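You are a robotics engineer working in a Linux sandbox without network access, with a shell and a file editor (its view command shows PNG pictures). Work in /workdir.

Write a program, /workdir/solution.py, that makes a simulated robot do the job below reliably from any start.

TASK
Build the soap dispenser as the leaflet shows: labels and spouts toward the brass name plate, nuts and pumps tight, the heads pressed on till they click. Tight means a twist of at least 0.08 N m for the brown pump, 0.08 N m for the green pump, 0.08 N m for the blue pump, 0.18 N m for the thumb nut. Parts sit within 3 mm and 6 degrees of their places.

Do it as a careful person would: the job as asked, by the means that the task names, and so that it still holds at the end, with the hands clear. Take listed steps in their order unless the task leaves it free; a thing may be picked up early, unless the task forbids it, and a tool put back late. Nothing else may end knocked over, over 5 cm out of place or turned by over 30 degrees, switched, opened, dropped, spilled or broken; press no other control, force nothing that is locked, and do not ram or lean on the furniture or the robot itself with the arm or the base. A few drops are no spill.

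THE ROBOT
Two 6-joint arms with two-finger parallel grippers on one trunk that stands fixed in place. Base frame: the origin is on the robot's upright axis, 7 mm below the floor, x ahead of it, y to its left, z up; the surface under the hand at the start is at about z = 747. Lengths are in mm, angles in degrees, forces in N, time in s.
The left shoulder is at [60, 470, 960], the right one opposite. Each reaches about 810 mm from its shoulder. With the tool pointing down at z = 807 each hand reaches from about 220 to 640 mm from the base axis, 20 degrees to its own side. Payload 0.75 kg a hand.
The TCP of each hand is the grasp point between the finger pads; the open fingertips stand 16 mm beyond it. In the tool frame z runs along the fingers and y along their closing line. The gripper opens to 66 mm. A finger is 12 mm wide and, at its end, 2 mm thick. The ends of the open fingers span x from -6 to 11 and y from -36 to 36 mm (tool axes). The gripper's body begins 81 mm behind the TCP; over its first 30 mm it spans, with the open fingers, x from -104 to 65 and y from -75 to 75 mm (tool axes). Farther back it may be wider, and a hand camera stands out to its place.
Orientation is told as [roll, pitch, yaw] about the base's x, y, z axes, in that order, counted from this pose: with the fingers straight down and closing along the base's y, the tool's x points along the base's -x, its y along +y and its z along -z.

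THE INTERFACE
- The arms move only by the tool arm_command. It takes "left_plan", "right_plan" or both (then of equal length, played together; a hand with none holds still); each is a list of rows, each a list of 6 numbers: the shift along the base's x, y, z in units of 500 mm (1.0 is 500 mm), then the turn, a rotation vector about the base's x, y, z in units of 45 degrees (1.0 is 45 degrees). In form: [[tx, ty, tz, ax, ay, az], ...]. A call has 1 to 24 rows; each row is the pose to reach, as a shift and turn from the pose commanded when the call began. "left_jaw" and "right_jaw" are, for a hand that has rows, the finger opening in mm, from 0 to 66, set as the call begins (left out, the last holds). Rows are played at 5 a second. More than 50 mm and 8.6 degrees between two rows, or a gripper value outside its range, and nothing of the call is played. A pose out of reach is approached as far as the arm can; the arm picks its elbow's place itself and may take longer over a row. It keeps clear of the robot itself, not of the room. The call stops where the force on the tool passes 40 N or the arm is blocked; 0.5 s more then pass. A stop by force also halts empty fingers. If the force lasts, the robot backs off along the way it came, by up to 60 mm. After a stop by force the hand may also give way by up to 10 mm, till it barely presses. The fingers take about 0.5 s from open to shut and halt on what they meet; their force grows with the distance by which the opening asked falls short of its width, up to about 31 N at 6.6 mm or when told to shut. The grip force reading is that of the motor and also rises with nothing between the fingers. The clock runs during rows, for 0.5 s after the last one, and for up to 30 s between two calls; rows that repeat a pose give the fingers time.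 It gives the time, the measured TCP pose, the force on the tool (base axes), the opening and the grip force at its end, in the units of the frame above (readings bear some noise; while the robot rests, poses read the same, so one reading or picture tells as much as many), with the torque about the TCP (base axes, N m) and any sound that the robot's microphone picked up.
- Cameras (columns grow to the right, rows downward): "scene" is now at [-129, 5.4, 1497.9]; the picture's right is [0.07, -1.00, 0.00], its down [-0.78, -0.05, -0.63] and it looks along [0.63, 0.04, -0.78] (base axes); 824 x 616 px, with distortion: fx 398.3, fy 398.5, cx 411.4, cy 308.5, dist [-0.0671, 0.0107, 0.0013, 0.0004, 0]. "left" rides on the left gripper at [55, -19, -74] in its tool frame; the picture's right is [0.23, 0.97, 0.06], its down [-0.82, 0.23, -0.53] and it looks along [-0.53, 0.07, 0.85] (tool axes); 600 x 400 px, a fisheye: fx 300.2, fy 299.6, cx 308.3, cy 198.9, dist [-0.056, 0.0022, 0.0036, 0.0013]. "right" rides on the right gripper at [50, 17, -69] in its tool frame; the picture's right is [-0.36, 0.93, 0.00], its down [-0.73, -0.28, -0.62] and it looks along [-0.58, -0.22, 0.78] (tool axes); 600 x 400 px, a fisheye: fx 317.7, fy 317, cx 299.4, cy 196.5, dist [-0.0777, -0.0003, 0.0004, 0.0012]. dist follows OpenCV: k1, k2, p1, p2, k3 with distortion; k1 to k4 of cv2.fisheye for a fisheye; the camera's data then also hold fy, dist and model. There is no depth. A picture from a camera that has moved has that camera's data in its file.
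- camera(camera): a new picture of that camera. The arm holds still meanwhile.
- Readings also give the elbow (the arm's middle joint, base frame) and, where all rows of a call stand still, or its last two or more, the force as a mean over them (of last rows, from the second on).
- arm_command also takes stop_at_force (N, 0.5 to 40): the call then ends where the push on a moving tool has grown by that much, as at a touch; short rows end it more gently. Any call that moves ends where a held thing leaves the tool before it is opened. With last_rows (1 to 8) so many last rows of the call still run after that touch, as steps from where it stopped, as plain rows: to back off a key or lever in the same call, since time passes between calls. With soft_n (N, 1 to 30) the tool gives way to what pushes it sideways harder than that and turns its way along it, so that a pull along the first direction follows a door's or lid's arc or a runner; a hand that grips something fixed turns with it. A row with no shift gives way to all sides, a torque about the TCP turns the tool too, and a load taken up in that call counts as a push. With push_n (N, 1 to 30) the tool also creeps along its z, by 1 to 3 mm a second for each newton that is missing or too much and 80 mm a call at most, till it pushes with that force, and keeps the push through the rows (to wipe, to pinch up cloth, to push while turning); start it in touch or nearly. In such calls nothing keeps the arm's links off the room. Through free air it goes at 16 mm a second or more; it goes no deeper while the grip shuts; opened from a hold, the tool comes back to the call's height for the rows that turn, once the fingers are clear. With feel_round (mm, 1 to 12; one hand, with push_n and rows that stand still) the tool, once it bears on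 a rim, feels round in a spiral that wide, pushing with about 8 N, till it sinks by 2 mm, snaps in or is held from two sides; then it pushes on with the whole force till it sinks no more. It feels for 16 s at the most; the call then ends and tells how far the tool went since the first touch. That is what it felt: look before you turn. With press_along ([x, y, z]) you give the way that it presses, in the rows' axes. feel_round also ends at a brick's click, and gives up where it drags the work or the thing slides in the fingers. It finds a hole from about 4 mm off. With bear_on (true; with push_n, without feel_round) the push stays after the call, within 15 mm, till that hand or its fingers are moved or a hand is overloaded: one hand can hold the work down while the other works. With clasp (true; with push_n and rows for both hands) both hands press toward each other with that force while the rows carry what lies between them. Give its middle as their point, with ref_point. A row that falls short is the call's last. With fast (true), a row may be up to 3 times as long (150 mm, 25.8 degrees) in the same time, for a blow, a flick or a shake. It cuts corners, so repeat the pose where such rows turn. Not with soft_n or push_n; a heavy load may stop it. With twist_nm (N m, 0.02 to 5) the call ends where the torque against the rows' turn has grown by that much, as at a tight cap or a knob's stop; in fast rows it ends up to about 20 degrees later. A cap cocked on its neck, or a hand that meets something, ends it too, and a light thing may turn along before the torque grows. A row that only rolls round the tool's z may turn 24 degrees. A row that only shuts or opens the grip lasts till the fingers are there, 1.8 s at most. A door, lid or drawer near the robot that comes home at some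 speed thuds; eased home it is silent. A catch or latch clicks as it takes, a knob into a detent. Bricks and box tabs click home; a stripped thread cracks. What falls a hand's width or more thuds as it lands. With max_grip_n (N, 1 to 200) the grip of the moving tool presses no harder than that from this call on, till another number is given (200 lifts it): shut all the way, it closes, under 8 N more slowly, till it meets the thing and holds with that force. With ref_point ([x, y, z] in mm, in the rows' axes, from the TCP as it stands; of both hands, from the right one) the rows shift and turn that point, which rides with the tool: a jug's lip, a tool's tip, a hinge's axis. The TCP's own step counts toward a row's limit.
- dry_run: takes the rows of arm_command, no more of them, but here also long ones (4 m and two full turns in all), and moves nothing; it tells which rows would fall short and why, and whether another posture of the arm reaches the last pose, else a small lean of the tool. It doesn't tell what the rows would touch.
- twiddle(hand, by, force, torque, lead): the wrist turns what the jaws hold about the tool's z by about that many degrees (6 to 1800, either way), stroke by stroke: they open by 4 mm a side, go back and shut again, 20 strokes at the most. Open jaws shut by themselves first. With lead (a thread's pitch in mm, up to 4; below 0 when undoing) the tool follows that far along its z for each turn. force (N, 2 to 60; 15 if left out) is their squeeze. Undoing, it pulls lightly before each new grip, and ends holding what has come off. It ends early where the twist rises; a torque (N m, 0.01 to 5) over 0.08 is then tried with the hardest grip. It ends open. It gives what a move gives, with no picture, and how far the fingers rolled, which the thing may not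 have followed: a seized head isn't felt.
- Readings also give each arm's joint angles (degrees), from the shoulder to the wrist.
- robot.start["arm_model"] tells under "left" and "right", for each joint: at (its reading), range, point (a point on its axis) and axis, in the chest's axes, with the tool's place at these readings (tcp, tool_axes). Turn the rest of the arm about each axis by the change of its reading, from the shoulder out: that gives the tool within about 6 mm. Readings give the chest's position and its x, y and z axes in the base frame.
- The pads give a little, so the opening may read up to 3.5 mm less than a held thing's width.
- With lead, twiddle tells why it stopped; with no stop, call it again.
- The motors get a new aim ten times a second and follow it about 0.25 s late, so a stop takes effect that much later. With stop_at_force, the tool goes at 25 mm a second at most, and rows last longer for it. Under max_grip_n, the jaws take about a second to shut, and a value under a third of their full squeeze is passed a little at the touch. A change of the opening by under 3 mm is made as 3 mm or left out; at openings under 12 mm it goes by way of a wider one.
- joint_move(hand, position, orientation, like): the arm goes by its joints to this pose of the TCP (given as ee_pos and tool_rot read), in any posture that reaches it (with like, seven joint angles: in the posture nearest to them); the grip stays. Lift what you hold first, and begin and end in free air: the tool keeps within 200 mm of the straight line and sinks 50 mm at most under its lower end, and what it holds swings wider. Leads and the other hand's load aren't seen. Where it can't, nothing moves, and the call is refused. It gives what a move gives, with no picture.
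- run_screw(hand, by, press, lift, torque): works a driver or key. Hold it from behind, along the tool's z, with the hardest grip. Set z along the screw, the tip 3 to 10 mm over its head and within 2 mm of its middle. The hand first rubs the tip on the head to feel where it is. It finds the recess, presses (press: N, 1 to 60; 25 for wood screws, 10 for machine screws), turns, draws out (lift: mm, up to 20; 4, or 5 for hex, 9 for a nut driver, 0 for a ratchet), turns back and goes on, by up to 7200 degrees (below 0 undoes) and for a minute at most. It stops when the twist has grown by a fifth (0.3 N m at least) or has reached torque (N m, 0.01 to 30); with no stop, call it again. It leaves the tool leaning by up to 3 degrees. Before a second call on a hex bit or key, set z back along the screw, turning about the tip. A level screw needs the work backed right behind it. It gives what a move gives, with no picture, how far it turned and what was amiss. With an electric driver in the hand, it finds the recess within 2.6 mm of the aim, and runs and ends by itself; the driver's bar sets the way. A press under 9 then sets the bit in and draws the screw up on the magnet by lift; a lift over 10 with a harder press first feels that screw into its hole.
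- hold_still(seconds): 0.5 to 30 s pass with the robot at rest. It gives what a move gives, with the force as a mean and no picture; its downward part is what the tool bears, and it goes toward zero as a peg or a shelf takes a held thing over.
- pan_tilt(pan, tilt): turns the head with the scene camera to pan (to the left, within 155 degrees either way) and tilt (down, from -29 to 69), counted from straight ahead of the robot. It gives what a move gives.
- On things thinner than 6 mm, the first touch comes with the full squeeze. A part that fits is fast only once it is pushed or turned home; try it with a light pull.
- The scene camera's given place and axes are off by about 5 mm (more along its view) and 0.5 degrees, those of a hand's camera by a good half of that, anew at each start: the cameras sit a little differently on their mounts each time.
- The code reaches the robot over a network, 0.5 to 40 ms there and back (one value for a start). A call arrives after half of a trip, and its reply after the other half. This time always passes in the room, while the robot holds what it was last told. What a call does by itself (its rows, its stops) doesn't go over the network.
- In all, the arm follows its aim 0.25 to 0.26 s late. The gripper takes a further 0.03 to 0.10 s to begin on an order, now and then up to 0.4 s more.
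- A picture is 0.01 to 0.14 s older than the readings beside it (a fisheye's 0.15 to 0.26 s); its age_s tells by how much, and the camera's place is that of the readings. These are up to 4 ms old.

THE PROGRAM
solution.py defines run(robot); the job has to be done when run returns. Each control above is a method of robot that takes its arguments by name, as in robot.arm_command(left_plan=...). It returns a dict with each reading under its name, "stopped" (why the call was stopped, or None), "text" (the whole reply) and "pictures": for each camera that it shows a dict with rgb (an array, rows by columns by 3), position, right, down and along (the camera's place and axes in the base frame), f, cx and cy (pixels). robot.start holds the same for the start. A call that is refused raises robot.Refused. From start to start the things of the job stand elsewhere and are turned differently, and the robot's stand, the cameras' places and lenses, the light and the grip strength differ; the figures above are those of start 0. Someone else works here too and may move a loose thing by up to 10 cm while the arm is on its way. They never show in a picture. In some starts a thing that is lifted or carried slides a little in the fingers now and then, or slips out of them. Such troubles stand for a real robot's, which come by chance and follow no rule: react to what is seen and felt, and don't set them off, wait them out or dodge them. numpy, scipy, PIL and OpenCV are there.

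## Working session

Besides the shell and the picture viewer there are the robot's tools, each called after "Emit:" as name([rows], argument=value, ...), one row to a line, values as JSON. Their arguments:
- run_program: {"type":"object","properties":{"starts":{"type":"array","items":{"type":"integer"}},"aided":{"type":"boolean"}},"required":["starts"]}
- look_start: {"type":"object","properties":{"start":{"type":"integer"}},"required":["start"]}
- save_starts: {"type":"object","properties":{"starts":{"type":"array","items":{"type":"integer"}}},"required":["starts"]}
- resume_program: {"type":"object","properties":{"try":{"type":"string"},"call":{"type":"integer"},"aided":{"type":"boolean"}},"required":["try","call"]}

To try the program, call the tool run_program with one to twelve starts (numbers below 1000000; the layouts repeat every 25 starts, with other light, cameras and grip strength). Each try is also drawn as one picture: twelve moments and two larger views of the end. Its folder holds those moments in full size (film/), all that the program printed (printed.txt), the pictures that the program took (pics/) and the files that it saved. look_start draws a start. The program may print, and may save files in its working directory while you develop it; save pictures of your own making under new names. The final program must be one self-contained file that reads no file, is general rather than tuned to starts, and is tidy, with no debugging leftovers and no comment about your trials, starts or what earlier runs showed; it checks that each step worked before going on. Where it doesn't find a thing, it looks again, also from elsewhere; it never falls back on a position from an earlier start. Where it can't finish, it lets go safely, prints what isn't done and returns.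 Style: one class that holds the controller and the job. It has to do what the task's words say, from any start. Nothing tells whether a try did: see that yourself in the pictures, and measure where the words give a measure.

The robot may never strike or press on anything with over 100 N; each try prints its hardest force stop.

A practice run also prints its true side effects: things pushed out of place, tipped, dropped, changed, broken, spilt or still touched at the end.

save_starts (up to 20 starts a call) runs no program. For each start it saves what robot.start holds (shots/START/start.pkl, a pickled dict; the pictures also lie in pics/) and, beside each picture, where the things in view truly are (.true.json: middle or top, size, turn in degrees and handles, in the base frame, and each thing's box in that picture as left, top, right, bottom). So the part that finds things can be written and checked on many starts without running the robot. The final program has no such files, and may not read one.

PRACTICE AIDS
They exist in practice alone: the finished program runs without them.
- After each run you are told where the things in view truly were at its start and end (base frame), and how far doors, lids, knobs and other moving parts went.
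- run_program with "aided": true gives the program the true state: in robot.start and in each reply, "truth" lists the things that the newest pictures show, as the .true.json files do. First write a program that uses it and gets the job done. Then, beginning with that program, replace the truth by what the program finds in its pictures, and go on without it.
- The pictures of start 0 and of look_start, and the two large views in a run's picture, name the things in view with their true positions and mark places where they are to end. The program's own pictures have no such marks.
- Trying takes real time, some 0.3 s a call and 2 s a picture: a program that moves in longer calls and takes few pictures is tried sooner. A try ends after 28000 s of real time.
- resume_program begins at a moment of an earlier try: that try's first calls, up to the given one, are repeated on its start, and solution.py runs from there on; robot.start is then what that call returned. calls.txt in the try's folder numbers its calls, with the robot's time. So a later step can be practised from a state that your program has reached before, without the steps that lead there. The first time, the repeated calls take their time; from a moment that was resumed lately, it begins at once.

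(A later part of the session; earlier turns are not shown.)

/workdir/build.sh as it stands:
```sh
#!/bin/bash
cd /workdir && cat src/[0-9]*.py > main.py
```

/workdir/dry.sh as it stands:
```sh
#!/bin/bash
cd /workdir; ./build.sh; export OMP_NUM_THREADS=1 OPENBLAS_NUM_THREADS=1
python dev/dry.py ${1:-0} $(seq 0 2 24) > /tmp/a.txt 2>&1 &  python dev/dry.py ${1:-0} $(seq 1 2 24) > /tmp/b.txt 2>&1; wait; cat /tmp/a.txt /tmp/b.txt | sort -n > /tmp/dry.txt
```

```bash
cd /workdir; cat src/80_job.py
```

```text
    # Bringing the base within reach. The hands have to come straight down on it.

    def stretch(self, poses):
        """The longest span from shoulder to wrist that the work takes, at each pose of the base."""
        wrists = carry(poses, np.r_[grid(POCKETS, [0], [230]), grid(POSTS, [0], [190])] + Z * HAND)
        return np.min([length(wrists - arm.root.pose[:3, 3]) for arm in self.arms], 0).max(-1)

    def dragged(self, handle, step):
        """The poses that the base trails through when a point on its long axis is pulled."""
        track = [self.base.pose @ shift(X * handle)]
        for _ in range(6):
            swerve = np.cross(track[-1][:3, 0] * handle, step) / (handle ** 2 + GYRATION ** 2)
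            track.append(nudge(track[-1], np.r_[step, np.degrees(swerve)] / 6))
        return track @ shift(-X * handle)

    def in_way(self, thing, track):
        gaps = clearance(FINISHED, carry(invert(track), hull(thing, thing.pose)[:, :3])).min(-1)
        return gaps.min() < min(16, gaps[0] - 3)

    def hindrance(self, thing, solids):
        """The cost of taking a thing past these solids and the room's own."""
        return self.access(thing, np.r_[self.obstacles(*self.things[1:]), solids])

    def stuck(self):
        """The parts that can't be cleared away while the base stands where it does."""
        return [self.bar] + [part for part in self.loose_parts()
                             if self.hindrance(part, self.solids(self.base, 3)) > 9]

    def choose_drag(self):
        """The easiest drag of the base to where it leaves room for everything else."""
        drags = grid(range(-300, 301, 15), range(-300, 301, 15), [0], (0, *POSTS))
        fixed, stuck = self.obstacles(self.base, *self.loose_parts())[1:], self.stuck()
        corners, top, best = hull(self.base, ROOM)[:, :3], self.table_edge(), Record(cost=np.inf)
        wanted = [thing for thing in stuck if self.hindrance(thing, self.deck) < 15]
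        for *step, handle in drags[np.argsort(length(drags[:, :3]))]:
            track = self.dragged(handle, step)
            stretch, points = self.stretch(track[-1]), carry(track, corners)
            cost = any(step) + length(step) / 100 + max(stretch - 575, 0) / 12
            if cost >= best.cost or stretch > (588 if any(step) else 594):
                continue
            room = clearance(fixed, points).min(-1)
            overhang = np.mean(clearance(top, points) > CELL / 2, -1)
            if (room.min() < min(14, room[0] - 3) or overhang[-1] > max(overhang[0], 0.25)
                    or any(self.in_way(thing, track) for thing in stuck + [self.stand])):
                continue
            cost += any(step) * (3 * np.exp(-room[-1] / 20) + 6 * overhang[-1])
            cost += sum(self.in_way(part, track) for part in self.loose_parts())
            if cost < best.cost:
                cost += sum(min(self.onward(part, part.pose[None], track[-1]).min(), 8) * weight
                            for part, weight in zip(self.parts, (0.08, 0.08, 0.08, 0.5)))
            if cost < best.cost and all(self.hindrance(thing, placed(FINISHED, track[-1], 3)) < 15
                                        for thing in wanted):
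                best = Record(handle=handle, step=np.array(step), track=track, cost=cost)
        if best.cost == np.inf:
            raise RuntimeError("there is no place within reach for the base")
        return best

    def clear_way(self, track):
        """Moves the parts that the base would run into, or that it or the stand would wall in."""
        walls = np.r_[placed(FINISHED, self.site, 3), placed(self.stand.shape.solids, self.home, 3)]
        self.reserved = [placed(FINISHED, pose) for pose in track]
        self.reserved.append(placed(FINISHED, self.site, 15))
        for part in without(self.loose_parts(), self.stuck()):
            if self.in_way(part, track) or self.hindrance(part, walls) > 5:
                self.set_aside(part)
        self.restore_stand()

    def slide(self, drag):
        """Drags the base, which is too heavy to lift, a stretch toward its site."""
        base, step = self.base, drag.step / np.ceil(length(drag.step) / 100)
        goal = self.dragged(drag.handle, step)[-1]
        grips = [grip for grip in base.grips if abs(grip.pose[0, 3] - drag.handle) < 55]
        move = self.plan(base, goal[None], grips)
        if move:
            self.pull(base, move)
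        elif blocker := self.blocker(altered(base, grips=grips), ()):
            self.set_aside(blocker, base)
        else:
            raise RuntimeError("no hand gets at the base")

    def place_base(self):
        for _ in range(10):
            self.read_mark(self.base)
            drag = self.choose_drag()
            self.site = drag.track[-1]
            self.note("site", drag.handle, drag.step, drag.cost, self.stretch(self.base.pose))
            self.clear_way(drag.track)
            if not drag.step.any():
                return
            self.slide(drag)
        raise RuntimeError("the base doesn't come within reach")

    # Mounting a part

    def target(self, thing, height=0):
        """The pose this high over a part's seat, in line with the part that carries it."""
        seat = thing.seat.copy()
        if thing.support:
            level = seat[2, 3] - thing.support.seat[2, 3]
            seat[:2, 3] = carry(thing.support.pose, Z * level)[:2]
        return self.base.pose @ shift(Z * height) @ seat

    def miss(self, thing, tip=ROOM):
        return gap(self.pose(thing) @ tip, self.target(thing) @ tip)

    def lead(self, thing, gate, offset=0):
        """How far a part's worst point is beside a gate, and how high above it."""
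        misses = np.array([self.miss(thing, tip)[:3] - offset for tip in gate.tips])
        return length(misses[:, :2]).max(), misses[:, 2].max() - gate.entry

    def fetch(self, thing):
        """Brings a part over its seat, by way of other spots if no single grip can do that."""
        for relays in range(5):
            if not self.read_mark(self.base):
                raise LookupError("the name plate can't be made out")
            sure = self.read_mark(thing)
            self.site = self.base.pose
            move = sure and self.plan_mount(thing)
            if move:
                arm = move.arm
                thing.seat = shift(-Z * thing.fitting.fall) @ invert(self.site) @ move.goal
                self.pick(thing, move)
                self.check_hold(arm)
                above = self.holding(arm, self.target(thing, thing.fitting.rise))
                self.travel(arm, self.solve(arm, above))
                self.confirm(arm, self.base, self.site)
                return arm
            if relays:
                self.make_room(thing)
            self.set_aside(thing)
        raise RuntimeError(f"no grip brings the {thing.name} to its place")

    def check_hold(self, arm):
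        thing = arm.load
        stray = gap(invert(thing.pose) @ shift(11 * Z), arm.grip.pose @ shift(11 * Z))
        if length(stray * (1, 1, 0.6, 0.5, 0.5, 0.2)) > thing.fitting.slip or not thing.trust:
            self.note("stray", stray)
            raise RuntimeError(f"the {thing.name} has slid in the fingers")

    def line_up(self, arm, gate, offset):
        """Brings the load down to a gate in shrinking steps, looking after each one."""
        def goal(height):
            return self.holding(arm, shift(offset) @ self.target(thing, gate.entry + height))
        thing = arm.load
        if self.miss(thing)[2] > gate.entry + 20:
            self.settle(arm, goal(20), 3, 10)
        for _ in range(9):
            self.look(arm)
            self.check_hold(arm)
            sideways, height = self.lead(thing, gate, offset)
            self.note("line", np.r_[sideways, height], self.miss(thing, gate.tips.mean(0)))
            if height < -3 or (height < 5.5 and sideways < gate.tolerance):
                return
            if height < 4:
                self.trim(arm, goal(height), thing.pose @ gate.tips.mean(0))
            else:
                self.glide(arm, goal(max(0.55 * height, 2.5)), 3)

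    def lower(self, arm, height, offset=0 * Z):
        goal = self.holding(arm, shift(offset) @ self.target(arm.load, height))
        return self.play(arm, self.line(arm, goal, 2))

    def sink(self, arm, gate, offset):
        """Lowers the load into a gate, and tells whether it went in.

        A head takes a light push. A nut hardly sinks, but its thread may seize it with a jerk.
        """
        thing = arm.load
        stopped = self.lower(arm, gate.entry - gate.depth, offset)
        if thing.kind == "head":
            self.press(arm, thing, (12, 15))
        if thing.fast or (thing.kind == "nut" and stopped):
            return True
        self.look(arm)
        sideways, height = self.lead(thing, gate)
        self.note("sunk", np.r_[sideways, height], self.miss(thing), self.reading[f"{arm.name}_force"])
        if thing.kind == "nut" and sideways < 1.6:
            return height < 2
        return (height < -gate.depth / 2 and sideways < 3 + 2 * gate.tolerance
                and length(self.miss(thing)[3:5]) < 9)

    def press(self, arm, thing, forces):
        """Pushes a head down ever harder till it clicks. Tells whether it gave way instead."""
        joints, start = arm.joints, self.tool(arm)
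        for force in forces:
            self.push(arm, joints, force)
            self.note("push", force, self.reading[f"{arm.name}_force"], self.tool(arm)[:3, 3])
            gone = length(gap(self.tool(arm), start)[:3]) > 11
            if thing.fast or gone:
                break
        self.push(arm, arm.joints, 0)
        return gone and not thing.fast

    def draw_back(self, arm, gate):
        """Lifts the load out of a gate, and tells whether it came. A caught nut doesn't."""
        before, nut = self.tool(arm), arm.load.kind == "nut"
        lift = 11 if nut else 8 + max(gate.entry - self.miss(arm.load)[2], 0)
        self.play(arm, self.line(arm, shift(lift * Z) @ before, 3))
        self.note("pulled", gap(self.tool(arm), before), self.reading[f"{arm.name}_force"])
        caught = nut and length(gap(self.tool(arm), before)[:3] * (0.7, 0.7, 1)) < 3.5
        if caught:
            self.push(arm, arm.joints, 0)
        return not caught

    def mount(self, thing):
        """Puts a part on its seat. Further tries vary the aim where the camera is least sure."""
        arm = self.fetch(thing)
        away = unit(gap(self.pose(thing), self.tool(arm) @ arm.camera.pose)[:3] * (1, 1, 0))
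        for gate in thing.fitting.gates:
            for distance in (0, 0, 1.2, -1.2, 2.4, -2.4):
                offset = distance * (away + self.random.normal(0, 0.3) * np.cross(Z, away))
                self.line_up(arm, gate, offset)
                if self.sink(arm, gate, offset) or not self.draw_back(arm, gate):
                    break
            else:
                raise RuntimeError(f"the {thing.name} won't go in")
        if thing.kind in ("bottle", "pump"):
            self.lower(arm, thing.fitting.rest)
        self.leave(arm)

    def leave(self, arm, doubt=1):
        """Lets go of a part in its place."""
        thing = arm.load
        rest = invert(self.base.pose) @ self.target(thing, thing.fitting.rest * (not thing.fast))
        self.jolt(1)
        self.release(arm, rest, doubt * np.array([1, 1, 1, 0.2, 0.2, 5]), self.base)

    # Fastening a part

    def over(self, arm, thing, level):
        """The tool pose, at its present roll, with the pads on a part's axis at this level."""
        axis = self.target(thing) @ shift(Z * (level + 11))
        axis[:2, 3] = carry(self.pose(thing), 8 * Z)[:2]
        return axis @ turn(Z, heading((invert(axis) @ self.tool(arm))[:3, 1]) - 90) @ DOWN

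    def come_over(self, thing, jaw):
        """Brings the handier arm upright over a mounted part."""
        tool = self.target(thing, 75) @ DOWN
        postures = [np.r_[self.solve(arm, tool)[:5], 0] for arm in self.arms]
        choice = np.argmin(strain(np.array(postures)) + [arm.parked / 2 for arm in self.arms])
        arm, joints = self.arms[choice], postures[choice]
        arm.grip, joints[5] = thing.grips[0], arm.joints[5]
        self.travel(arm, joints, jaw)
        self.confirm(arm, thing, self.pose(thing))
        return arm

    def twist(self, arm):
        return -np.dot(self.reading[f"{arm.name}_wrist_torque"], self.read_tool(arm.name)[:3, 2])

    def torque_up(self, arm, torque):
        """Turns on in small steps, well past the torque or till the part begins to roll out of
        the fingers, and tells the highest twist."""
        twists, opening = [0], max(self.opening(arm), arm.grip.width - 2.5)
        while (len(twists) < 22 and arm.joints[5] < 172 and self.opening(arm) > opening - 1
               and np.mean(twists[-2:]) < torque + 0.11):
            self.roll(arm, arm.joints[5] + arm.lag[5] + 1.5, 2)
            twists.append(self.twist(arm))
        self.note("twists", (1000 * np.array(twists)).astype(int), arm.joints[5])
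        self.jolt(2)
        return np.convolve(twists, (0.5, 0.5)).max()

    def tighten(self, thing):
        """Screws a nut or pump down stroke by stroke, till it is tight.

        Once it is snug, it is taken nearer the middle of the pads, off the wrist's axis.
        """
        fitting, arm = thing.fitting, self.come_over(thing, thing.grips[0].jaw)
        height, twist = np.clip(self.miss(thing)[2], 0, fitting.rest), 0
        self.settle(arm, self.over(arm, thing, height + 28), 2)
        for _ in range(int(1.5 * fitting.rest / fitting.pitch) + 3):
            self.roll(arm, -STROKE)
            self.confirm(arm, thing, self.pose(thing))
            height = np.clip(self.miss(thing)[2], 0, fitting.rest)
            aside = shift(-2.5 * X * (twist > 0.12))
            self.settle(arm, self.over(arm, thing, height + 8.5) @ aside, 1, 4)
            self.shut(arm, thing)
            self.push(arm, arm.joints, 4)
            start = arm.joints[5]
            stopped = twist > 0.12 or self.roll(arm, STROKE, 14, fitting.pitch, twist_nm=0.1)
            self.note("stroke", height, arm.joints[5], stopped, self.miss(thing), self.opening(arm))
            sunk = min(height, fitting.pitch * (arm.joints[5] - start) / 360)
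            thing.pose = shift(-Z * sunk) @ thing.pose
            self.loosen(thing, (0.3, 0.3, 0.6 * fitting.pitch, 0, 0, 0))
            self.jolt(0.5)
            twist = self.torque_up(arm, fitting.torque) if stopped else 0
            thing.fast = twist > fitting.torque + 0.07
            if thing.fast:
                return self.let_go(arm)
            self.jaw(arm, arm.grip.jaw)
        raise RuntimeError(f"the {thing.name} doesn't come tight")

    def press_home(self, thing):
        """Presses a stiff head on with the shut fingertips."""
        arm = self.come_over(thing, 30)
        for level in (55, 45):
            self.settle(arm, self.over(arm, thing, level) @ shift(-3.6 * X), 1, 5)
            self.look(arm)
        self.jaw(arm, 6)
        self.play(arm, self.line(arm, self.over(arm, thing, 30) @ shift(-3.6 * X), 2))
        if self.press(arm, thing, range(12, 41, 4)):
            self.lose(thing)
        self.loosen(thing, (0.5, 0.5, 8, 1, 1, 2))
        self.jolt(2)
        self.retreat(arm)
        self.let_go(arm)
        if not thing.fast:
            raise RuntimeError(f"the {thing.name} didn't click")

    def straighten(self, thing):
        """Turns a head on its stem till the spout points toward the name plate."""
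        arm = self.come_over(thing, thing.grips[0].jaw)
        askew = heading((invert(self.pose(thing)) @ self.tool(arm))[:3, 1])
        self.roll(arm, (arm.joints[5] + askew + 90) % 180 - 90)
        for level in (45, 30):
            self.settle(arm, self.over(arm, thing, level), 2)
            self.confirm(arm, thing, self.pose(thing))
        self.settle(arm, self.over(arm, thing, 9), 1, 4)
        self.shut(arm, thing)
        start = arm.joints[5]
        self.roll(arm, np.clip(start + self.miss(thing)[5], -STROKE, STROKE), 5)
        thing.pose = thing.pose @ turn(Z, start - arm.joints[5])
        self.loosen(thing, self.freedom(thing))
        self.let_go(arm)

    def present(self, thing):
        """Whether a mounted part is still there. The more looks fail, the better one must fit."""
        fits, needed = [thing.fit], GOOD_FIT - 0.1 * thing.fast
        while not (there := np.maximum(fits, needed - 0.05).mean() > needed) and len(fits) < 7:
            self.examine(thing)
            fits.append(thing.fit)
        thing.trust = max(thing.trust, *fits) * there
        return there

    def seated(self, thing):
        distance, angle = departure(thing, self.pose(thing), self.target(thing, 1))
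        self.note("seated", thing, self.miss(thing), int(100 * thing.fit), int(100 * thing.trust))
        return distance < 3 + thing.fast and angle < 6

    def install(self, thing):
        self.current = thing
        self.note("begin", thing)
        self.find(self.base)
        if self.stretch(self.base.pose) > 599:
            self.place_base()
        if thing.mounted and not self.present(thing):
            self.lose(thing)
        in_place = self.engaged if thing.fitting.rest else self.seated
        if not thing.mounted or not (thing.fast or in_place(thing)):
            self.mount(thing)
        if thing.fitting.pitch and not thing.fast:
            self.tighten(thing)
        elif thing.kind == "head" and not thing.fast:
            self.press_home(thing)
        for _ in range(3):
            if thing.kind == "head" and self.present(thing) and abs(self.miss(thing)[5]) > 2.5:
                self.straighten(thing)
        thing.done = self.present(thing) and self.seated(thing)
        if not thing.done:
            self.loosen(thing, 2 * self.freedom(thing))
            self.examine(thing)
            thing.done = self.present(thing) and self.seated(thing)
        if not thing.done and not (thing.fast and thing.trust):
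            raise RuntimeError(f"the {thing.name} doesn't sit in its place")

    # The job

    def lose(self, thing):
        """Takes a thing to have fallen, and to lie somewhere below where it was."""
        place = shift(self.pose(thing)[:3, 3] * (1, 1, 0))
        self.assume(thing, self.table.pose @ place @ thing.rests[0], (30, 30, 1, 1, 1, 15),
                    under=self.table)
        thing.trust, thing.upset, thing.fast = 0, 1, False
        thing.votes[:] = 0

    def engaged(self, thing):
        """Whether a part is down on its seat, where a thread may have caught it."""
        miss = self.miss(thing)
        return thing.fitting and length(miss[:2]) < 5 and miss[2] < thing.fitting.rest + 4

    def recover(self):
        """Gets the hands free and clear after a mishap."""
        for arm in self.arms:
            if arm.grip and (arm.load or not arm.parked):
                thing = arm.load
                self.push(arm, arm.joints, 0)
                self.jolt(3)
                empty = self.opening(arm) < 4.5
                if thing and empty and length(self.miss(thing)[:2]) > 12:
                    self.lose(thing)
                    arm.load = None
                elif thing and (empty or self.engaged(thing)):
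                    self.leave(arm, 3)
                if arm.load:
                    arm.sighted = None
                    self.loosen(thing, 2 * self.freedom(thing))
                else:
                    self.jaw(arm, arm.grip.jaw)
                self.retreat(arm)
                self.look(arm)
                if arm.load:
                    self.put_down(arm.load)

    def attempt(self, step, *arguments):
        """Does a step, starting it afresh after a mishap, and tells whether it worked."""
        for mishaps in range(9):
            self.mishaps = mishaps
            try:
                if mishaps:
                    self.recover()
                step(*arguments)
                return True
            except (RuntimeError, LookupError, ValueError, self.robot.Refused) as trouble:
                print(f"Trouble: {trouble}")
                self.note("trouble")
        return False

    def assemble(self):
        """Follows the leaflet's steps. A part that fails gets a second turn within its step."""
        for parts in (self.bottles, [self.bar], self.nuts, self.pumps, self.heads):
            for part in parts * 2:
                if not part.done and not self.attempt(self.install, part):
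                    self.attempt(self.recover)
            if not all(part.done or part.fast for part in parts):
                return

    def build(self):
        if self.attempt(self.survey):
            if self.attempt(self.place_base):
                self.assemble()
            for step in (self.recover, self.overview, self.restore_stand):
                self.attempt(step)
        self.attempt(self.overview)
        missing = [part.name for part in self.parts if not part.done]
        print("Not done: " + ", ".join(missing) if missing else "The dispenser is built.")


def run(robot):
    Dispenser(robot).build()
```

```bash
cd /workdir; cat src/40_hand.py src/50_state.py src/65_finding.py
```

```text
# The hand as balls (centre and radius) for collisions, and the ways to grip each part

FINGER_BALLS = np.array([(x, 1.2 + 0.27 * depth, 16 - depth, 1.9 + 0.19 * depth)
                         for depth in (2, 6, 11, 18, 26, 36)
                         for x in (-2 - 0.15 * depth, 3, 8.5)]
                        + [(x, 19, z, 16) for x in (-12, 14) for z in (-40, -60)])
PALM_BALLS = np.array([(x, y, -96, 21) for x in (-15, 6) for y in range(-60, 61, 20)]
                      + [(52, y, -80, 22) for y in (-18, 0, 18)]
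                      + [(x, y, -114, 31) for x in (-55, -98) for y in (-9, 9)]
                      + [(0, 0, z, 46) for z in (-130, -165, -200)])
TILTS, ROUND = np.arange(-153, 154, 9), np.arange(0, 360, 10)
STEEP, UPRIGHT = TILTS[abs(TILTS) < 60], TILTS[abs(TILTS) < 40]


def hand_balls(opening):
    balls = FINGER_BALLS + (0, opening / 2, 0, 0)
    return np.r_[balls, balls * (1, -1, 1, 1), PALM_BALLS]


def hull(thing, pose):
    """Balls on the edges of a thing at this pose."""
    points = carry(pose, thinned(thing.shape, 60).edges[:, :3])
    return np.c_[points, np.full(len(points), 3)]


def clearance(solids, points):
    """The distance of each point from the nearest solid."""
    flat = np.c_[points.reshape(-1, 3), np.ones(points.size // 3)].T.astype(np.float32)
    planes = np.swapaxes(solids, 0, 1).astype(np.float32)
    return reduce(np.maximum, (side @ flat for side in planes)).min(0).reshape(points.shape[:-1])


def strain(joints):
    """How awkward a posture is; endless beyond the joints' limits."""
    nearness = np.exp(np.minimum(np.maximum(LOWEST - joints, joints - HIGHEST), 0) / 7)
    cost = nearness.sum(-1) + (joints[..., 3] / 100) ** 2 + (joints[..., 5] / 400) ** 2
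    return np.where(headroom(joints) < 0, np.inf, cost)


def grips(width, yaws, tilts, z, x=(0,), y=(0,), cost=0, leans=(0,), play=14, leeway=4,
          final=False):
    """Tool poses that pinch a thing at these places.

    Only final grips are used to mount it. Those that keep the camera high aim best.
    """
    table = grid(x, y, z, yaws, leans, tilts)
    poses = (shift(table[:, :3]) @ turn(Z, table[:, 3]) @ turn(X, table[:, 4])
             @ turn(Y, table[:, 5]) @ DOWN @ shift((-3.5 * any(tilts), 0, -11)))
    return [Record(pose=pose, width=width, jaw=min(width + play, 66), leeway=leeway, final=final,
                   cost=cost + (row[2] != z[0]) / 4 + final * max(-row[5], 0) / 25)
            for pose, row in zip(poses, table)]


def across(limit, middle=0):
    """The yaws within a limit of the middle one, or of its opposite."""
    return ROUND[abs((ROUND - middle + 90) % 180 - 90) <= limit]


GRIPS = dict(
    stand=grips(48, across(0), STEEP, [97, 104])
    + grips(11, across(0, 90), STEEP, [50, 40], (-89, 89), (-17, 17), 1),
    base=grips(12, across(0, 90), STEEP, [28], (-31, 31), (-6, 6))
    + grips(14, across(0), STEEP, [28], (-6, 6), (-32, 32)) + grips(14, ROUND, STEEP, [66], POSTS),
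    bottle=grips(46, across(0), UPRIGHT, [71, 77], final=True)
    + grips(46, ROUND[::9], TILTS, [71, 77]) + grips(21, ROUND, STEEP, [110]),
    bar=grips(40, across(0), UPRIGHT, [-4.5], final=True)
    + grips(40, across(0), UPRIGHT, [2.5, 6], cost=1.5, final=True)
    + grips(40, across(0), (-18, 0, 18), [4.5], (0, -20, 20), cost=3, leans=(-7, 0, 7), play=8,
            final=True)
    + grips(40, across(0), STEEP, [6], (0, -30, 30)),
    nut=grips(26, ROUND, UPRIGHT[2:], [8], final=True) + grips(26, ROUND, TILTS, [8, 11, 5])
    + grips(16, ROUND, [9], [8], cost=1, leans=(-90, 90)),
    pump=grips(32, across(20), (-70, -60, -50, -40, 40, 50, 60, 70), [9], final=True)
    + grips(32, across(20), TILTS, [9]) + grips(8, across(10), TILTS, [31], cost=3),
    head=grips(25, across(30, 90), UPRIGHT[2:], [9], final=True)
    + grips(25, across(50, 90), TILTS, [10, 13])
    + grips(48, (-14, 14, 166, 194), TILTS, [15, 12], y=[-11.5], cost=2)
    + grips(20, ROUND, [9], [10], cost=2, leans=(-90, 90)))

# Where a part that no grip suits can still be pinched askew: x, y, z and the greatest width
HANDLES = dict(bottle=[(0, 0, 20, 52), (0, 0, 108, 28)], nut=[(0, 0, 8, 30)],
               bar=[(x, 0, 3, 48) for x in (-110, 0, 110)], head=[(0, 0, 10, 30), (0, -30, 15, 14)],
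               pump=[(0, 0, 9, 36), (0, 0, -45, 17), (0, 0, -88, 17)])


def pinches(thing):
    return [altered(grip, pose=invert(thing.pose) @ shift(carry(thing.pose, place)) @ grip.pose)
            for *place, width in HANDLES[thing.kind]
            for grip in grips(width, ROUND, TILTS, [1, 5], play=9, leeway=18)]


# How each thing can rest, the usual way first, the turns that keep its outline, and the paint
# of the mark that tells these apart
RESTS = dict(stand=turn(X, (0, 101)), bottle=turn(Y, (0, 90)), pump=turn(Y, [90]),
             nut=turn(Y, (0, 90)), head=turn(Y, (0, 90, 90, 180)) @ turn(Z, (0, 14, 166, 0)))
TWINS = dict(base=turn(Z, (0, 180)), stand=turn(Z, (0, 180)), bottle=turn(Z, ROUND[::9]),
             nut=np.array([ROOM, shift(16 * Z) @ turn(X, 180)]))
MARKS = dict(base=BRASS, bottle=LABEL, nut=BLACK)


def grounded(body, poses):
    """The poses raised or lowered till the body just touches the ground."""
    return shift(-Z * carry(poses, body.skin[:, :3]).min(-2)) @ poses


def departure(thing, pose, other):
    """The distance and the angle between two poses of a thing. A round one's spin is no matter."""
    step = gap(invert(other) @ pose, ROOM)
    angle = slant(other[:3, :3].T @ pose[:3, 2]) if thing.round else length(step[3:])
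    return length(step[:3]), angle


def fitting(gates, rise, yaws, rest, slip, depth=6.5, fall=0, pitch=0, torque=0):
    """How a part goes in.

    It comes down from its rise to its rest, both counted from its seat; the fall is the last
    stretch, where the fingers can't follow. On the way it passes gates, each given by the height
    at which it meets a rim, the sideways tolerance there, and the x and z of the part's points
    that have to be in line. It is sunk into each by the depth. The slip is how far the part may
    have strayed from its grip.
    """
    gates = [Record(entry=entry, tolerance=tolerance, tips=shift(grid(x, [0], [z])), depth=depth)
             for entry, tolerance, x, z in gates]
    return Record(gates=gates, rise=rise, spins=turn(Z, yaws), rest=rest, slip=slip, fall=fall,
                  pitch=pitch, torque=torque)


FITTINGS = dict(
    bottle=fitting([(23.5, 0.8, 0, 0)], 135, [0], 0, 12),
    bar=fitting([(26.5, 0.9, POCKETS, 0), (14.5, 0.9, POSTS, 0)], 50, [0, 180], 0, 12, fall=8),
    nut=fitting([(8.5, 0.7, 0, 0)], 50, ROUND[::3], 6.8, 4.5, 4.5, pitch=1, torque=0.18),
    pump=fitting([(112, 2.5, 0, -98), (91, 4, 0, -98), (28, 1.2, 0, -14), (14, 1, 0, 0)],
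                 135, ROUND, 6, 10, pitch=3, torque=0.08),
    head=fitting([(10.5, 0.6, 0, 0)], 55, [0], 5, 5, 4))


COLOURS = dict(brown=BROWN, green=GREEN, blue=BLUE)
SLACK = np.array([0.8, 0.8, 0.8, 0.15, 0.15, 0.15])
CELL, RANGE, STROKE, GYRATION = 15, 260, 158, 81
SURE, GOOD_FIT, POOR_FIT = 0.6, 0.5, 0.3


class Dispenser:
    """The controller and the job."""

    def __init__(self, robot):
        self.robot, self.reading = robot, robot.start
        self.random = np.random.default_rng(0)
        self.covariance, self.frames, self.things = np.zeros((0, 0)), [], []
        self.table = self.add_frame(shift(Z * 741), (0, 0, 10, 0, 0, 0))
        self.scene = self.add_frame(ROOM, (5, 5, 8, 0.5, 0.5, 0.5), tint=None)
        self.arms = [self.add_arm(name) for name in ("left", "right")]
        self.deck_top, self.deck_contrast = self.arms[0].shoulder[2, 3] - 127, None
        self.deck = placed(DECK, shift(Z * self.deck_top))
        self.fixtures = np.concatenate([self.deck] + [
            placed(rod(0, -130, 20, 95, BLACK).solids, arm.shoulder) for arm in self.arms])
        self.cells = grid(range(185, 800, CELL), range(-690, 640, CELL), [0])
        self.unseen, self.bare = np.ones(len(self.cells)), np.zeros(len(self.cells))
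        self.ceiling, self.reserved, self.bar_rest, self.mishaps = 210, [], [], 0
        self.site = self.home = self.current = None
        self.leaflet = self.add_thing("leaflet", make_leaflet(), PALE)
        self.base = self.add_thing("base", make_base(), SLATE)
        self.stand = self.add_thing("pump stand", make_stand(), WOOD)
        self.bar = self.add_thing("lock bar", make_bar(), PALE, [(0, 0, 107.5)])
        self.bottles, self.pumps, self.heads = (
            [self.add_thing(f"{colour} {kind}", make(paint), paint, [(x, 0, level)])
             for (colour, paint), x in zip(COLOURS.items(), POCKETS)]
            for kind, make, level in (("bottle", make_bottle, 12), ("pump", make_pump, 120),
                                      ("head", make_head, 146)))
        self.nuts = [self.add_thing(f"{name} nut", make_nut(), BRASS, grid(POSTS, [0], [113.5]))
                     for name in ("first", "second")]
        self.parts = self.bottles + [self.bar] + self.nuts + self.pumps + self.heads
        for bottle, pump, head in zip(self.bottles, self.pumps, self.heads):
            pump.support, head.support = bottle, pump

    # What is known, and how well

    def add_slot(self, sigma):
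        slot = len(self.covariance) + np.arange(6)
        self.covariance = np.pad(self.covariance, (0, 6))
        self.covariance[slot, slot] = np.square(sigma)
        return slot

    def add_frame(self, pose, sigma, **more):
        self.frames.append(Record(pose=pose, slot=self.add_slot(sigma), **more))
        return self.frames[-1]

    def add_arm(self, name):
        shoulder = shift(np.add(self.reading["chest position"],
                                self.reading["arm_model"][name]["point"][1]))
        view = make_view(self.reading["pictures"][name])
        mount = invert(self.read_tool(name)) @ view.pose
        arm = Record(name=name, shoulder=shoulder, lag=np.zeros(6), load=None, parked=False,
                     grip=None, haven=None, view=view, stiction=np.ones(6), bias=np.zeros(6),
                     slot=self.add_slot((1, 0.7, 0.8, 2.5, 2.5, 2.5)),
                     root=self.add_frame(shoulder, (5, 5, 2.5, 0.3, 0.3, 0)),
                     slack=self.add_frame(ROOM, SLACK),
                     camera=self.add_frame(mount, (2.5, 2.5, 3, 0.35, 0.35, 0.35), tint=None))
        arm.joints = inverse(invert(shoulder) @ self.read_tool(name))
        arm.fingers = self.add_frame(ROOM, np.zeros(6), name=name, kind="fingers", paint=BLACK,
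                                     hand=arm, mounted=False, done=False)
        return arm

    def add_thing(self, name, body, paint, places=()):
        kind = name.split()[-1]
        twins = TWINS.get(kind, ROOM[None])
        self.things.append(self.add_frame(
            ROOM, np.zeros(6), name=name, kind=kind, shape=body, paint=paint, places=places,
            rests=grounded(body, RESTS.get(kind, ROOM[None])), twins=twins,
            votes=np.zeros(len(twins)), mark=MARKS.get(kind), round=kind in ("nut", "pump"),
            grips=GRIPS.get(kind), fitting=FITTINGS.get(kind), support=None, seat=shift(-100 * Z),
            found=False, upset=0, hand=None, mounted=False, fast=False, done=False, fit=0, trust=0,
            views=[], range=RANGE))
        return self.things[-1]

    def read_tool(self, name):
        pose = shift(self.reading[f"{name}_ee_pos"])
        angles = self.reading[f"{name}_tool_rot"]
        pose[:3, :3] = Rotation.from_euler("xyz", angles, degrees=True).as_matrix()
        return pose @ DOWN

    def opening(self, arm):
        return self.reading[f"{arm.name}_opening"]

    def tool(self, arm):
        """Where the tool truly is."""
        return arm.root.pose @ forward(arm.joints + arm.bias)[2] @ arm.slack.pose

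    def parent(self, thing):
        """The frame that holds a thing's pose: a tool, the base or the room."""
        return self.tool(thing.hand) if thing.hand else self.base.pose if thing.mounted else ROOM

    def pose(self, thing):
        return self.parent(thing) @ thing.pose

    def solids(self, thing, grow=0.0):
        return placed(thing.shape.solids, self.pose(thing), grow)

    def riders(self, thing):
        """The parts that are done and make one body with a thing."""
        return [part for part in self.parts if part.done and thing is self.base]

    def whole(self, thing):
        return join(thing.shape, *[moved(part.shape, part.pose) for part in self.riders(thing)])

    def known(self):
        return [thing for thing in self.things if thing.found]

    def loosen(self, frame, sigma):
        """Adds doubt about a frame: along each of its axes, or along each of some steps."""
        steps = sigma if np.ndim(sigma) == 2 else np.diag(sigma)
        self.covariance[np.ix_(frame.slot, frame.slot)] += steps.T @ steps

    def freedom(self, thing, reach=1):
        """The steps that a thing may well have made unseen, within what holds it."""
        if thing.hand:
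            swing = leverage(ROOM, shift(11 * Z), thing.pose[:3, 3])[:, 4] * 6 * reach
            spin = np.r_[0, 0, 0, thing.pose[:3, 2]] * 10 * (thing.kind == "head")
            return np.r_[4 * np.eye(6)[[0, 2]], [swing, spin]] * (thing.kind != "fingers")
        if thing.mounted:
            spin = 8 if thing.kind == "head" else 0 if thing.round else 2
            return np.diag([0.5, 0.5, 1, 0, 0, spin])
        tipped = 3 * bool(thing.upset)
        return np.diag([2.5 * reach, 2.5 * reach, tipped, tipped, tipped, 3 * np.sqrt(reach)])

    def jolt(self, size):
        """Allows for the base and its parts having shifted under the hand."""
        self.loosen(self.base, (size, size, 0, 0, 0, size / 2))
        for part in self.riders(self.base):
            self.loosen(part, self.freedom(part) * (0.5, 0.5, 0, 0, 0, 0.3))

    def assume(self, thing, pose, sigma, hand=None, under=None):
        """Starts the estimate of a thing afresh: in a hand, on the table or on the base."""
        thing.pose, thing.hand, thing.found, thing.mounted = pose, hand, True, under is self.base
        link = np.eye(len(self.covariance))
        link[thing.slot] = 0
        if under is self.table:
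            link[np.ix_(thing.slot, under.slot)] = leverage(ROOM, under.pose, pose[:3, 3])
        self.covariance = link @ self.covariance @ link.T
        self.loosen(thing, sigma)

    def correct(self, step):
        for frame in self.frames:
            frame.pose = nudge(frame.pose, step[frame.slot])
        for arm in self.arms:
            arm.bias = arm.bias + step[arm.slot]

    def call(self, control, **arguments):
        """Runs a control and listens. An arm's small unmodelled errors change as it travels."""
        self.reading = getattr(self.robot, control)(**arguments)
        if any(word in str(self.reading.get("heard")) for word in ("snap", "click")):
            for head in self.heads:
                head.fast |= head is self.current
        for arm in self.arms:
            joints = inverse(invert(arm.shoulder) @ self.read_tool(arm.name))
            kept = np.exp(-length(joints - arm.joints) / 60 - 0.03)
            arm.joints, slot = joints, arm.slack.slot
            arm.slack.pose = nudge(ROOM, gap(arm.slack.pose, ROOM) * kept)
            self.covariance[slot] *= kept
            self.covariance[:, slot] *= kept
            self.loosen(arm.slack, SLACK * np.sqrt(1 - kept ** 2))
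        return self.reading


    # Finding things

    def inspect(self, points, normals, weights, arm=None, distance=(200, 340), choices=40):
        """Looks from where a hand's camera best sees these points of a surface."""
        count, solids, options = 600, self.obstacles(), []
        astray = any(not thing.trust for thing in (self.base, self.stand, *self.bottles))
        lowest = self.table.pose[2, 3] + max(self.ceiling, 150 * astray)
        for arm in [arm] if arm else self.arms:
            targets = self.random.choice(points, count, p=weights / weights.sum())
            lean, tilt, spin = self.random.uniform((-35, -15, -150), (35, 70, 150), (count, 3)).T
            poses = (turn(Z, heading(targets - arm.shoulder[:3, 3])) @ turn(X, lean)
                     @ turn(Y, -tilt) @ DOWN @ turn(Z, spin))
            eyes = poses @ arm.camera.pose @ shift(Z * self.random.uniform(*distance, (count, 1)))
            poses = shift(targets - eyes[:, :3, 3]) @ poses
            path, balls = self.solve(arm, poses), self.balls(arm)
            fine = (headroom(path) > 8) & (poses[:, 2, 3] > lowest)
            path, poses = path[fine][:choices], poses[fine][:choices]
            if not len(path):
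                continue
            for joints, pose, room in zip(path, poses, self.room(arm, path, balls, solids)):
                arm.view.pose = pose @ arm.camera.pose
                screens = np.r_[solids, placed(arm.fingers.shape.solids, pose)]
                gain = weights @ sight(arm.view, screens, points, normals) * (room > 30)
                effort = 1 + length(joints - arm.joints) / 600 + 0.3 * arm.parked
                options.append(Record(arm=arm, joints=joints, worth=gain / effort))
        best = max(options, key=lambda option: option.worth, default=None)
        if best and best.worth > 0:
            self.travel(best.arm, best.joints)
            self.look(best.arm)

    def overview(self):
        for arm in self.arms:
            if not arm.parked:
                self.park(arm)
        self.look()

    def scan(self, weights, arm=None, choices=40):
        """Looks at the table where it hasn't been seen well."""
        weights = weights * (self.unseen + 1e-3) * (self.bare > -0.3) + 1e-9
        chosen = self.random.choice(len(weights), 500, p=weights / weights.sum())
        points = carry(self.table.pose, self.cells[chosen] + 10 * Z)
        self.inspect(points, Z, np.ones(len(points)), arm, choices=choices)

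    def survey(self):
        """Finds everything, and teaches the filter each arm's errors from a few postures."""
        self.call("pan_tilt", pan=0, tilt=52)
        self.overview()
        for arm in self.arms:
            for _ in range(6):
                points = np.array([thing.pose[:3, 3] + 40 * Z for thing in self.known()
                                   if thing.trust] + [(400, 0, 800)])
                self.inspect(points, Z, np.exp(-length(points - arm.shoulder[:3, 3]) / 300), arm,
                             (240, 380), choices=4)
                self.ceiling -= 8
        for thing in self.things[1:]:
            self.find(thing)
        self.ceiling, self.home = 70, self.stand.pose
        self.bar_rest = [placed(BAR_REST, self.bar.pose)]

    def examine(self, thing, paints=range(BLUE + 1)):
        """Takes a close look at a thing, or at its faces with these paints."""
        skin = moved(thing.shape, self.pose(thing)).skin
        skin = thinned(shape(skin=[skin[np.isin(skin[:, 7], paints)]]), 150).skin
        size = length(np.ptp(skin[:, :3], axis=0))
        self.inspect(skin[:, :3] + 2 * skin[:, 3:6], skin[:, 3:6], skin[:, 6],
                     distance=(130 + size / 2, 280 + size / 2))

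    def find(self, thing):
        """Looks for a thing till it is beyond doubt: where it was, then ever farther off and
        in ever stranger stances."""
        if thing.found and not thing.trust:
            self.unseen[:] = 1
        for attempt in range(24):
            thing.range = RANGE + 40 * attempt
            if thing.trust > SURE - attempt / 200:
                break
            if thing.mounted and attempt > 3:
                self.lose(thing)
            thing.upset = max(thing.upset, min(attempt // (2 if thing.found else 8), 2))
            if thing.trust and attempt % 3 < 2:
                self.examine(thing)
            elif attempt % 6 == 2:
                self.overview()
            else:
                centre = thing.pose[:2, 3] if thing.found else (420, 0)
                radius = 100 + 40 * attempt if thing.found else 600
                self.scan(np.exp(-(length(self.cells[:, :2] - centre) / radius) ** 2))
        else:
            raise LookupError(f"the {thing.name} is nowhere to be seen")
        if thing.round and abs(thing.pose[2, 2]) < 0.9:
            thing.pose = thing.pose @ turn(Z, heading(-thing.pose[2]))

    def read_mark(self, thing):
        """Finds a thing and its mark, and tells whether it is sure which way round it is."""
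        for attempt in range(7):
            self.find(thing)
            lead = thing.votes[0] - thing.votes[1:].max(initial=0 if attempt < 3 else -np.inf)
            matters = thing.upset if thing.round else slant(thing.pose[:3, 2]) < 30
            if not (thing.mark and matters) or lead > (20 if thing.round else 300):
                return True
            self.examine(thing, [thing.mark] + [thing.paint] * thing.round)
        return False
```

```bash
cd /workdir; time ./dry.sh; cat /tmp/dry.txt | cut -c1-220
```

```text
0 OK cpu 15 moves 17 rows 3578 site0[0 0]0.4 st:r2.9 2N:r3.5 st:r0.9 rB:l1.0 gB:l0.8 bB:l1.1 bar:l1.4 1N:r3.2 2N:l4.5 rP:r3.7 gP:r3.4 bP:r5.0 bP:r3.2 rH:l1.2 gH:r3.3 gH:l1.8 bH:r3.8
1 OK cpu 22 moves 19 rows 3324 site0[-120  -45]3.4 1N:r2.0 st:r7.9 gP:r5.9 st:r2.2 base:l1.2 site0[-45 -15]1.6 base:l1.0 site-116[0 0]0.1 rB:l0.6 gB:l0.7 bB:l1.2 bar:l1.3 1N:r1.9 2N:l4.8 rP:r6.5 gP:r3.8 bP:r3.2 rH:r3.3 g
2 OK cpu 18 moves 20 rows 3970 site-116[-15  90]2.8 st:r6.2 bP:r7.4 st:r2.7 base:l1.4 site-116[0 0]0.8 rB:l4.0 rB:l0.7 gB:l0.9 bB:l0.9 bar:l1.8 1N:r1.9 2N:r2.9 2N:l3.1 rP:r8.2 rP:r3.7 gP:r4.8 bP:r3.5 rH:r2.4 rH:l1.7 gH:r
3 OK cpu 21 moves 19 rows 3351 site-116[ 30 165]2.9 base:l0.7 site116[-45  30]1.8 base:l1.1 site0[0 0]0.2 rB:l1.1 gB:l0.6 bB:l0.8 bar:l1.8 1N:l1.7 2N:r3.3 2N:l2.8 rP:r5.2 rP:l4.4 gP:l4.0 bP:r6.0 bP:l3.6 rH:r2.0 rH:l0.8 g
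4 OK cpu 14 moves 17 rows 3386 site-116[-15 -30]2.4 st:r5.1 rP:r6.0 bH:r4.8 st:r1.1 base:r0.8 site-116[0 0]0.3 rB:l1.0 gB:l0.9 bB:l0.8 bar:l1.4 1N:r1.8 2N:l2.0 rP:r4.4 gP:r8.3 bP:r4.1 rH:r0.9 gH:r1.1 bH:r2.2
5 OK cpu 18 moves 19 rows 3652 site0[-75  30]2.7 1N:r2.3 st:r4.6 rP:r3.9 st:r1.2 base:r1.3 site116[0 0]0.7 rB:l0.8 gB:l0.9 bB:l1.8 bB:l0.9 bar:l1.4 1N:r2.3 2N:l4.7 rP:r3.2 gP:r9.3 bP:r3.8 rH:r4.7 rH:r2.6 gH:l2.6 bH:r3.6
6 OK cpu 24 moves 21 rows 3720 site116[-60  90]2.4 rP:r12.1 st:r3.7 bP:r5.8 st:r0.9 base:r0.9 site116[-30  30]1.8 base:r1.0 site116[0 0]0.1 rB:l1.0 gB:l0.8 bB:l0.8 bar:l1.5 1N:r2.4 2N:l1.9 rP:l4.8 gP:r5.4 gP:l4.7 bP:r3.5
7 OK cpu 22 moves 18 rows 3044 site0[-150    0]6.3 2N:r4.0 gP:r6.8 base:r1.4 site0[-60   0]3.5 base:r1.1 site-116[0 0]0.8 rB:r0.8 gB:l2.8 gB:l3.0 bB:l1.6 bar:l6.9 1N:r2.9 2N:r1.6 rP:r3.9 gP:r3.2 bP:r4.6 bP:r3.1 rH:r1.0 g
8 OK cpu 32 moves 20 rows 3698 site0[-60 195]4.3 rB:l1.8 base:r1.5 site0[-30 120]2.5 base:l1.4 site-116[-30  45]1.8 base:l1.1 site116[0 0]0.1 rB:l0.8 gB:l0.8 bB:l0.8 bar:l1.4 1N:r2.4 2N:r4.3 2N:l5.1 rP:r4.0 gP:r6.5 gP:l8
9 OK cpu 21 moves 18 rows 3354 site116[ -60 -120]3.5 rP:l4.6 base:l0.8 site-116[-30  30]1.8 2N:l3.0 base:l0.9 site116[0 0]0.1 rB:l0.8 gB:l0.8 bB:l0.8 bar:l1.6 1N:l3.7 2N:l1.7 rP:l3.6 gP:r3.8 bP:r8.8 bP:r3.5 rH:r2.6 rH:l1
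10 OK cpu 18 moves 16 rows 3260 site0[-75  45]2.2 base:l1.2 site-116[0 0]0.2 rB:l0.8 gB:l0.9 bB:l0.9 bar:l6.6 1N:r4.3 2N:r7.2 2N:l5.2 rP:l5.1 rP:l3.3 gP:r6.0 bP:r4.4 rH:r4.0 rH:l3.4 gH:r1.5 bH:l3.6
11 OK cpu 23 moves 17 rows 3192 site-116[0 0]5.4 rB:r1.4 gB:l3.3 gB:r1.0 bB:l4.1 bB:r1.8 bar:l7.5 bar:r2.9 1N:r1.5 2N:r2.7 gP:r4.9 rP:r4.7 rP:r3.0 gP:r4.0 bP:r3.6 rH:r1.6 gH:r2.3 bH:r1.2
12 OK cpu 24 moves 24 rows 4068 site0[-90  90]4.6 gB:l1.9 st:r4.5 rP:r4.9 rH:r11.4 bH:l2.2 st:r1.0 base:l2.3 site0[-30  60]2.0 base:l1.2 site-116[0 0]0.1 rB:l0.8 gB:l0.9 bB:l0.9 bar:l1.6 1N:r2.6 2N:r3.6 2N:l4.2 rP:r4.6 r
13 OK cpu 19 moves 19 rows 3597 site116[-120   30]2.8 st:r8.2 rP:r6.2 st:r5.1 base:l1.8 site116[-45  15]2.0 base:l0.9 site116[0 0]0.1 rB:l0.8 gB:l0.8 bB:l0.8 bar:l1.4 1N:r1.7 2N:r3.6 2N:l4.2 rP:r3.5 gP:r6.1 gP:r3.5 bP:r3
14 OK cpu 16 moves 20 rows 3604 site116[-90  45]2.9 st:r3.5 rP:r6.4 gB:l2.8 gP:l8.1 bP:r5.2 st:r0.9 base:l1.5 site-116[0 0]1.1 rB:l1.0 gB:l0.8 bB:l1.0 bar:l1.7 1N:l1.9 2N:r4.1 rP:l3.5 gP:l3.9 bP:r3.6 rH:l3.0 gH:l0.8 bH:r
15 OK cpu 34 moves 19 rows 3346 site0[-165   30]3.6 base:r1.9 site0[-45  45]2.2 base:r1.3 site-116[0 0]0.2 1N:l2.9 rB:l0.7 gB:l1.9 gB:l0.7 bB:l1.2 bar:l1.4 1N:l1.5 2N:r3.0 rP:r3.5 gP:r3.4 bP:r9.5 rH:r1.0 gH:r1.9 bH:r17.5
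16 OK cpu 18 moves 21 rows 3870 site-116[-75  30]2.7 rP:r7.1 st:r5.5 gP:r4.7 st:r0.8 base:l1.4 site-116[0 0]0.8 rB:l4.6 rB:l0.9 gB:l1.9 bB:l3.1 bB:l0.8 bar:l1.3 1N:r2.7 2N:l2.8 rP:r4.5 gP:r4.0 bP:r4.0 bP:r3.5 rH:r3.3 rH:
17 OK cpu 22 moves 17 rows 3263 site-116[-60 -15]3.9 rP:l6.9 rH:l2.2 base:l0.8 site-116[0 0]0.5 rB:l1.4 gB:l2.1 bB:l3.1 bB:r3.1 bar:l3.0 1N:r2.2 2N:r3.1 rP:l3.4 gP:r5.8 bP:r5.8 bP:r3.4 rH:l1.1 gH:r0.8 bH:r1.3
18 OK cpu 24 moves 19 rows 3332 site-116[-75 -90]4.8 st:r3.6 bP:r4.4 st:r1.0 base:l1.0 site-116[-15 -45]3.9 base:l0.8 site116[0 0]2.4 rB:r1.0 gB:l3.7 bB:l7.0 bB:r2.8 bar:l2.7 1N:r1.9 2N:r2.4 rP:r4.5 gP:r4.1 bP:r4.7 rH:r3
19 OK cpu 20 moves 20 rows 3582 site116[-150  -60]3.8 rP:r7.4 st:r3.5 gP:r4.6 st:r0.9 base:r1.8 site0[-30 -30]2.8 base:r1.1 site-116[0 0]0.2 rB:l1.0 gB:l1.0 bB:l5.5 bB:r3.5 bar:l1.9 1N:r3.9 2N:r1.6 rP:r3.0 gP:r6.0 bP:r5.
20 OK cpu 15 moves 13 rows 2756 site116[-75  45]2.7 base:l1.3 site-116[0 0]0.2 rB:l0.8 gB:l0.9 bB:l0.9 bar:l2.2 1N:r3.4 2N:l4.1 rP:l3.9 gP:r3.5 bP:l3.5 rH:l1.3 gH:l0.8 bH:l4.7
21 OK cpu 22 moves 20 rows 3578 site0[-150  -30]2.8 base:l1.5 site0[-75 -15]2.0 base:l1.1 site-116[0 0]0.2 rB:l1.1 gB:l0.9 bB:l1.5 bar:l1.4 1N:r1.7 2N:r3.1 st:r7.1 rP:r15.3 rP:r3.2 gP:r3.4 bP:r4.7 bP:r3.3 rH:r0.9 gH:r0.8
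22 OK cpu 26 moves 23 rows 4077 site-116[-210    0]7.0 st:r5.1 rP:r8.5 gP:r7.5 rH:l3.3 st:r2.7 base:l3.8 site-116[-120 -165]4.0 base:l1.6 site-116[ -75 -105]3.5 base:l1.9 site-116[-15 -30]2.7 base:r1.1 site116[0 0]0.4 rB
23 OK cpu 28 moves 24 rows 4074 site116[ 15 285]7.1 rB:l2.6 bB:l3.2 base:r2.1 site-116[ 45 195]4.0 base:l1.0 site116[ 15 120]3.2 base:l1.1 site-116[0 0]1.7 rB:l0.7 gB:l2.5 bB:l0.8 bar:l1.4 1N:r3.5 1N:l3.9 2N:r3.8 2N:l3.9
24 OK cpu 19 moves 16 rows 2993 site-116[ -30 -150]4.9 rH:r2.3 base:r1.8 site-116[-15 -60]3.0 base:r1.0 site-116[0 0]1.2 rB:l3.6 rB:r1.3 gB:l4.6 bB:l1.9 bar:l2.4 1N:l1.7 2N:r1.8 rP:r4.6 gP:r4.7 bP:r3.1 rH:r0.6 gH:r0.9 bH
real	4m35.912s
user	7m56.503s
sys	0m21.818s
```

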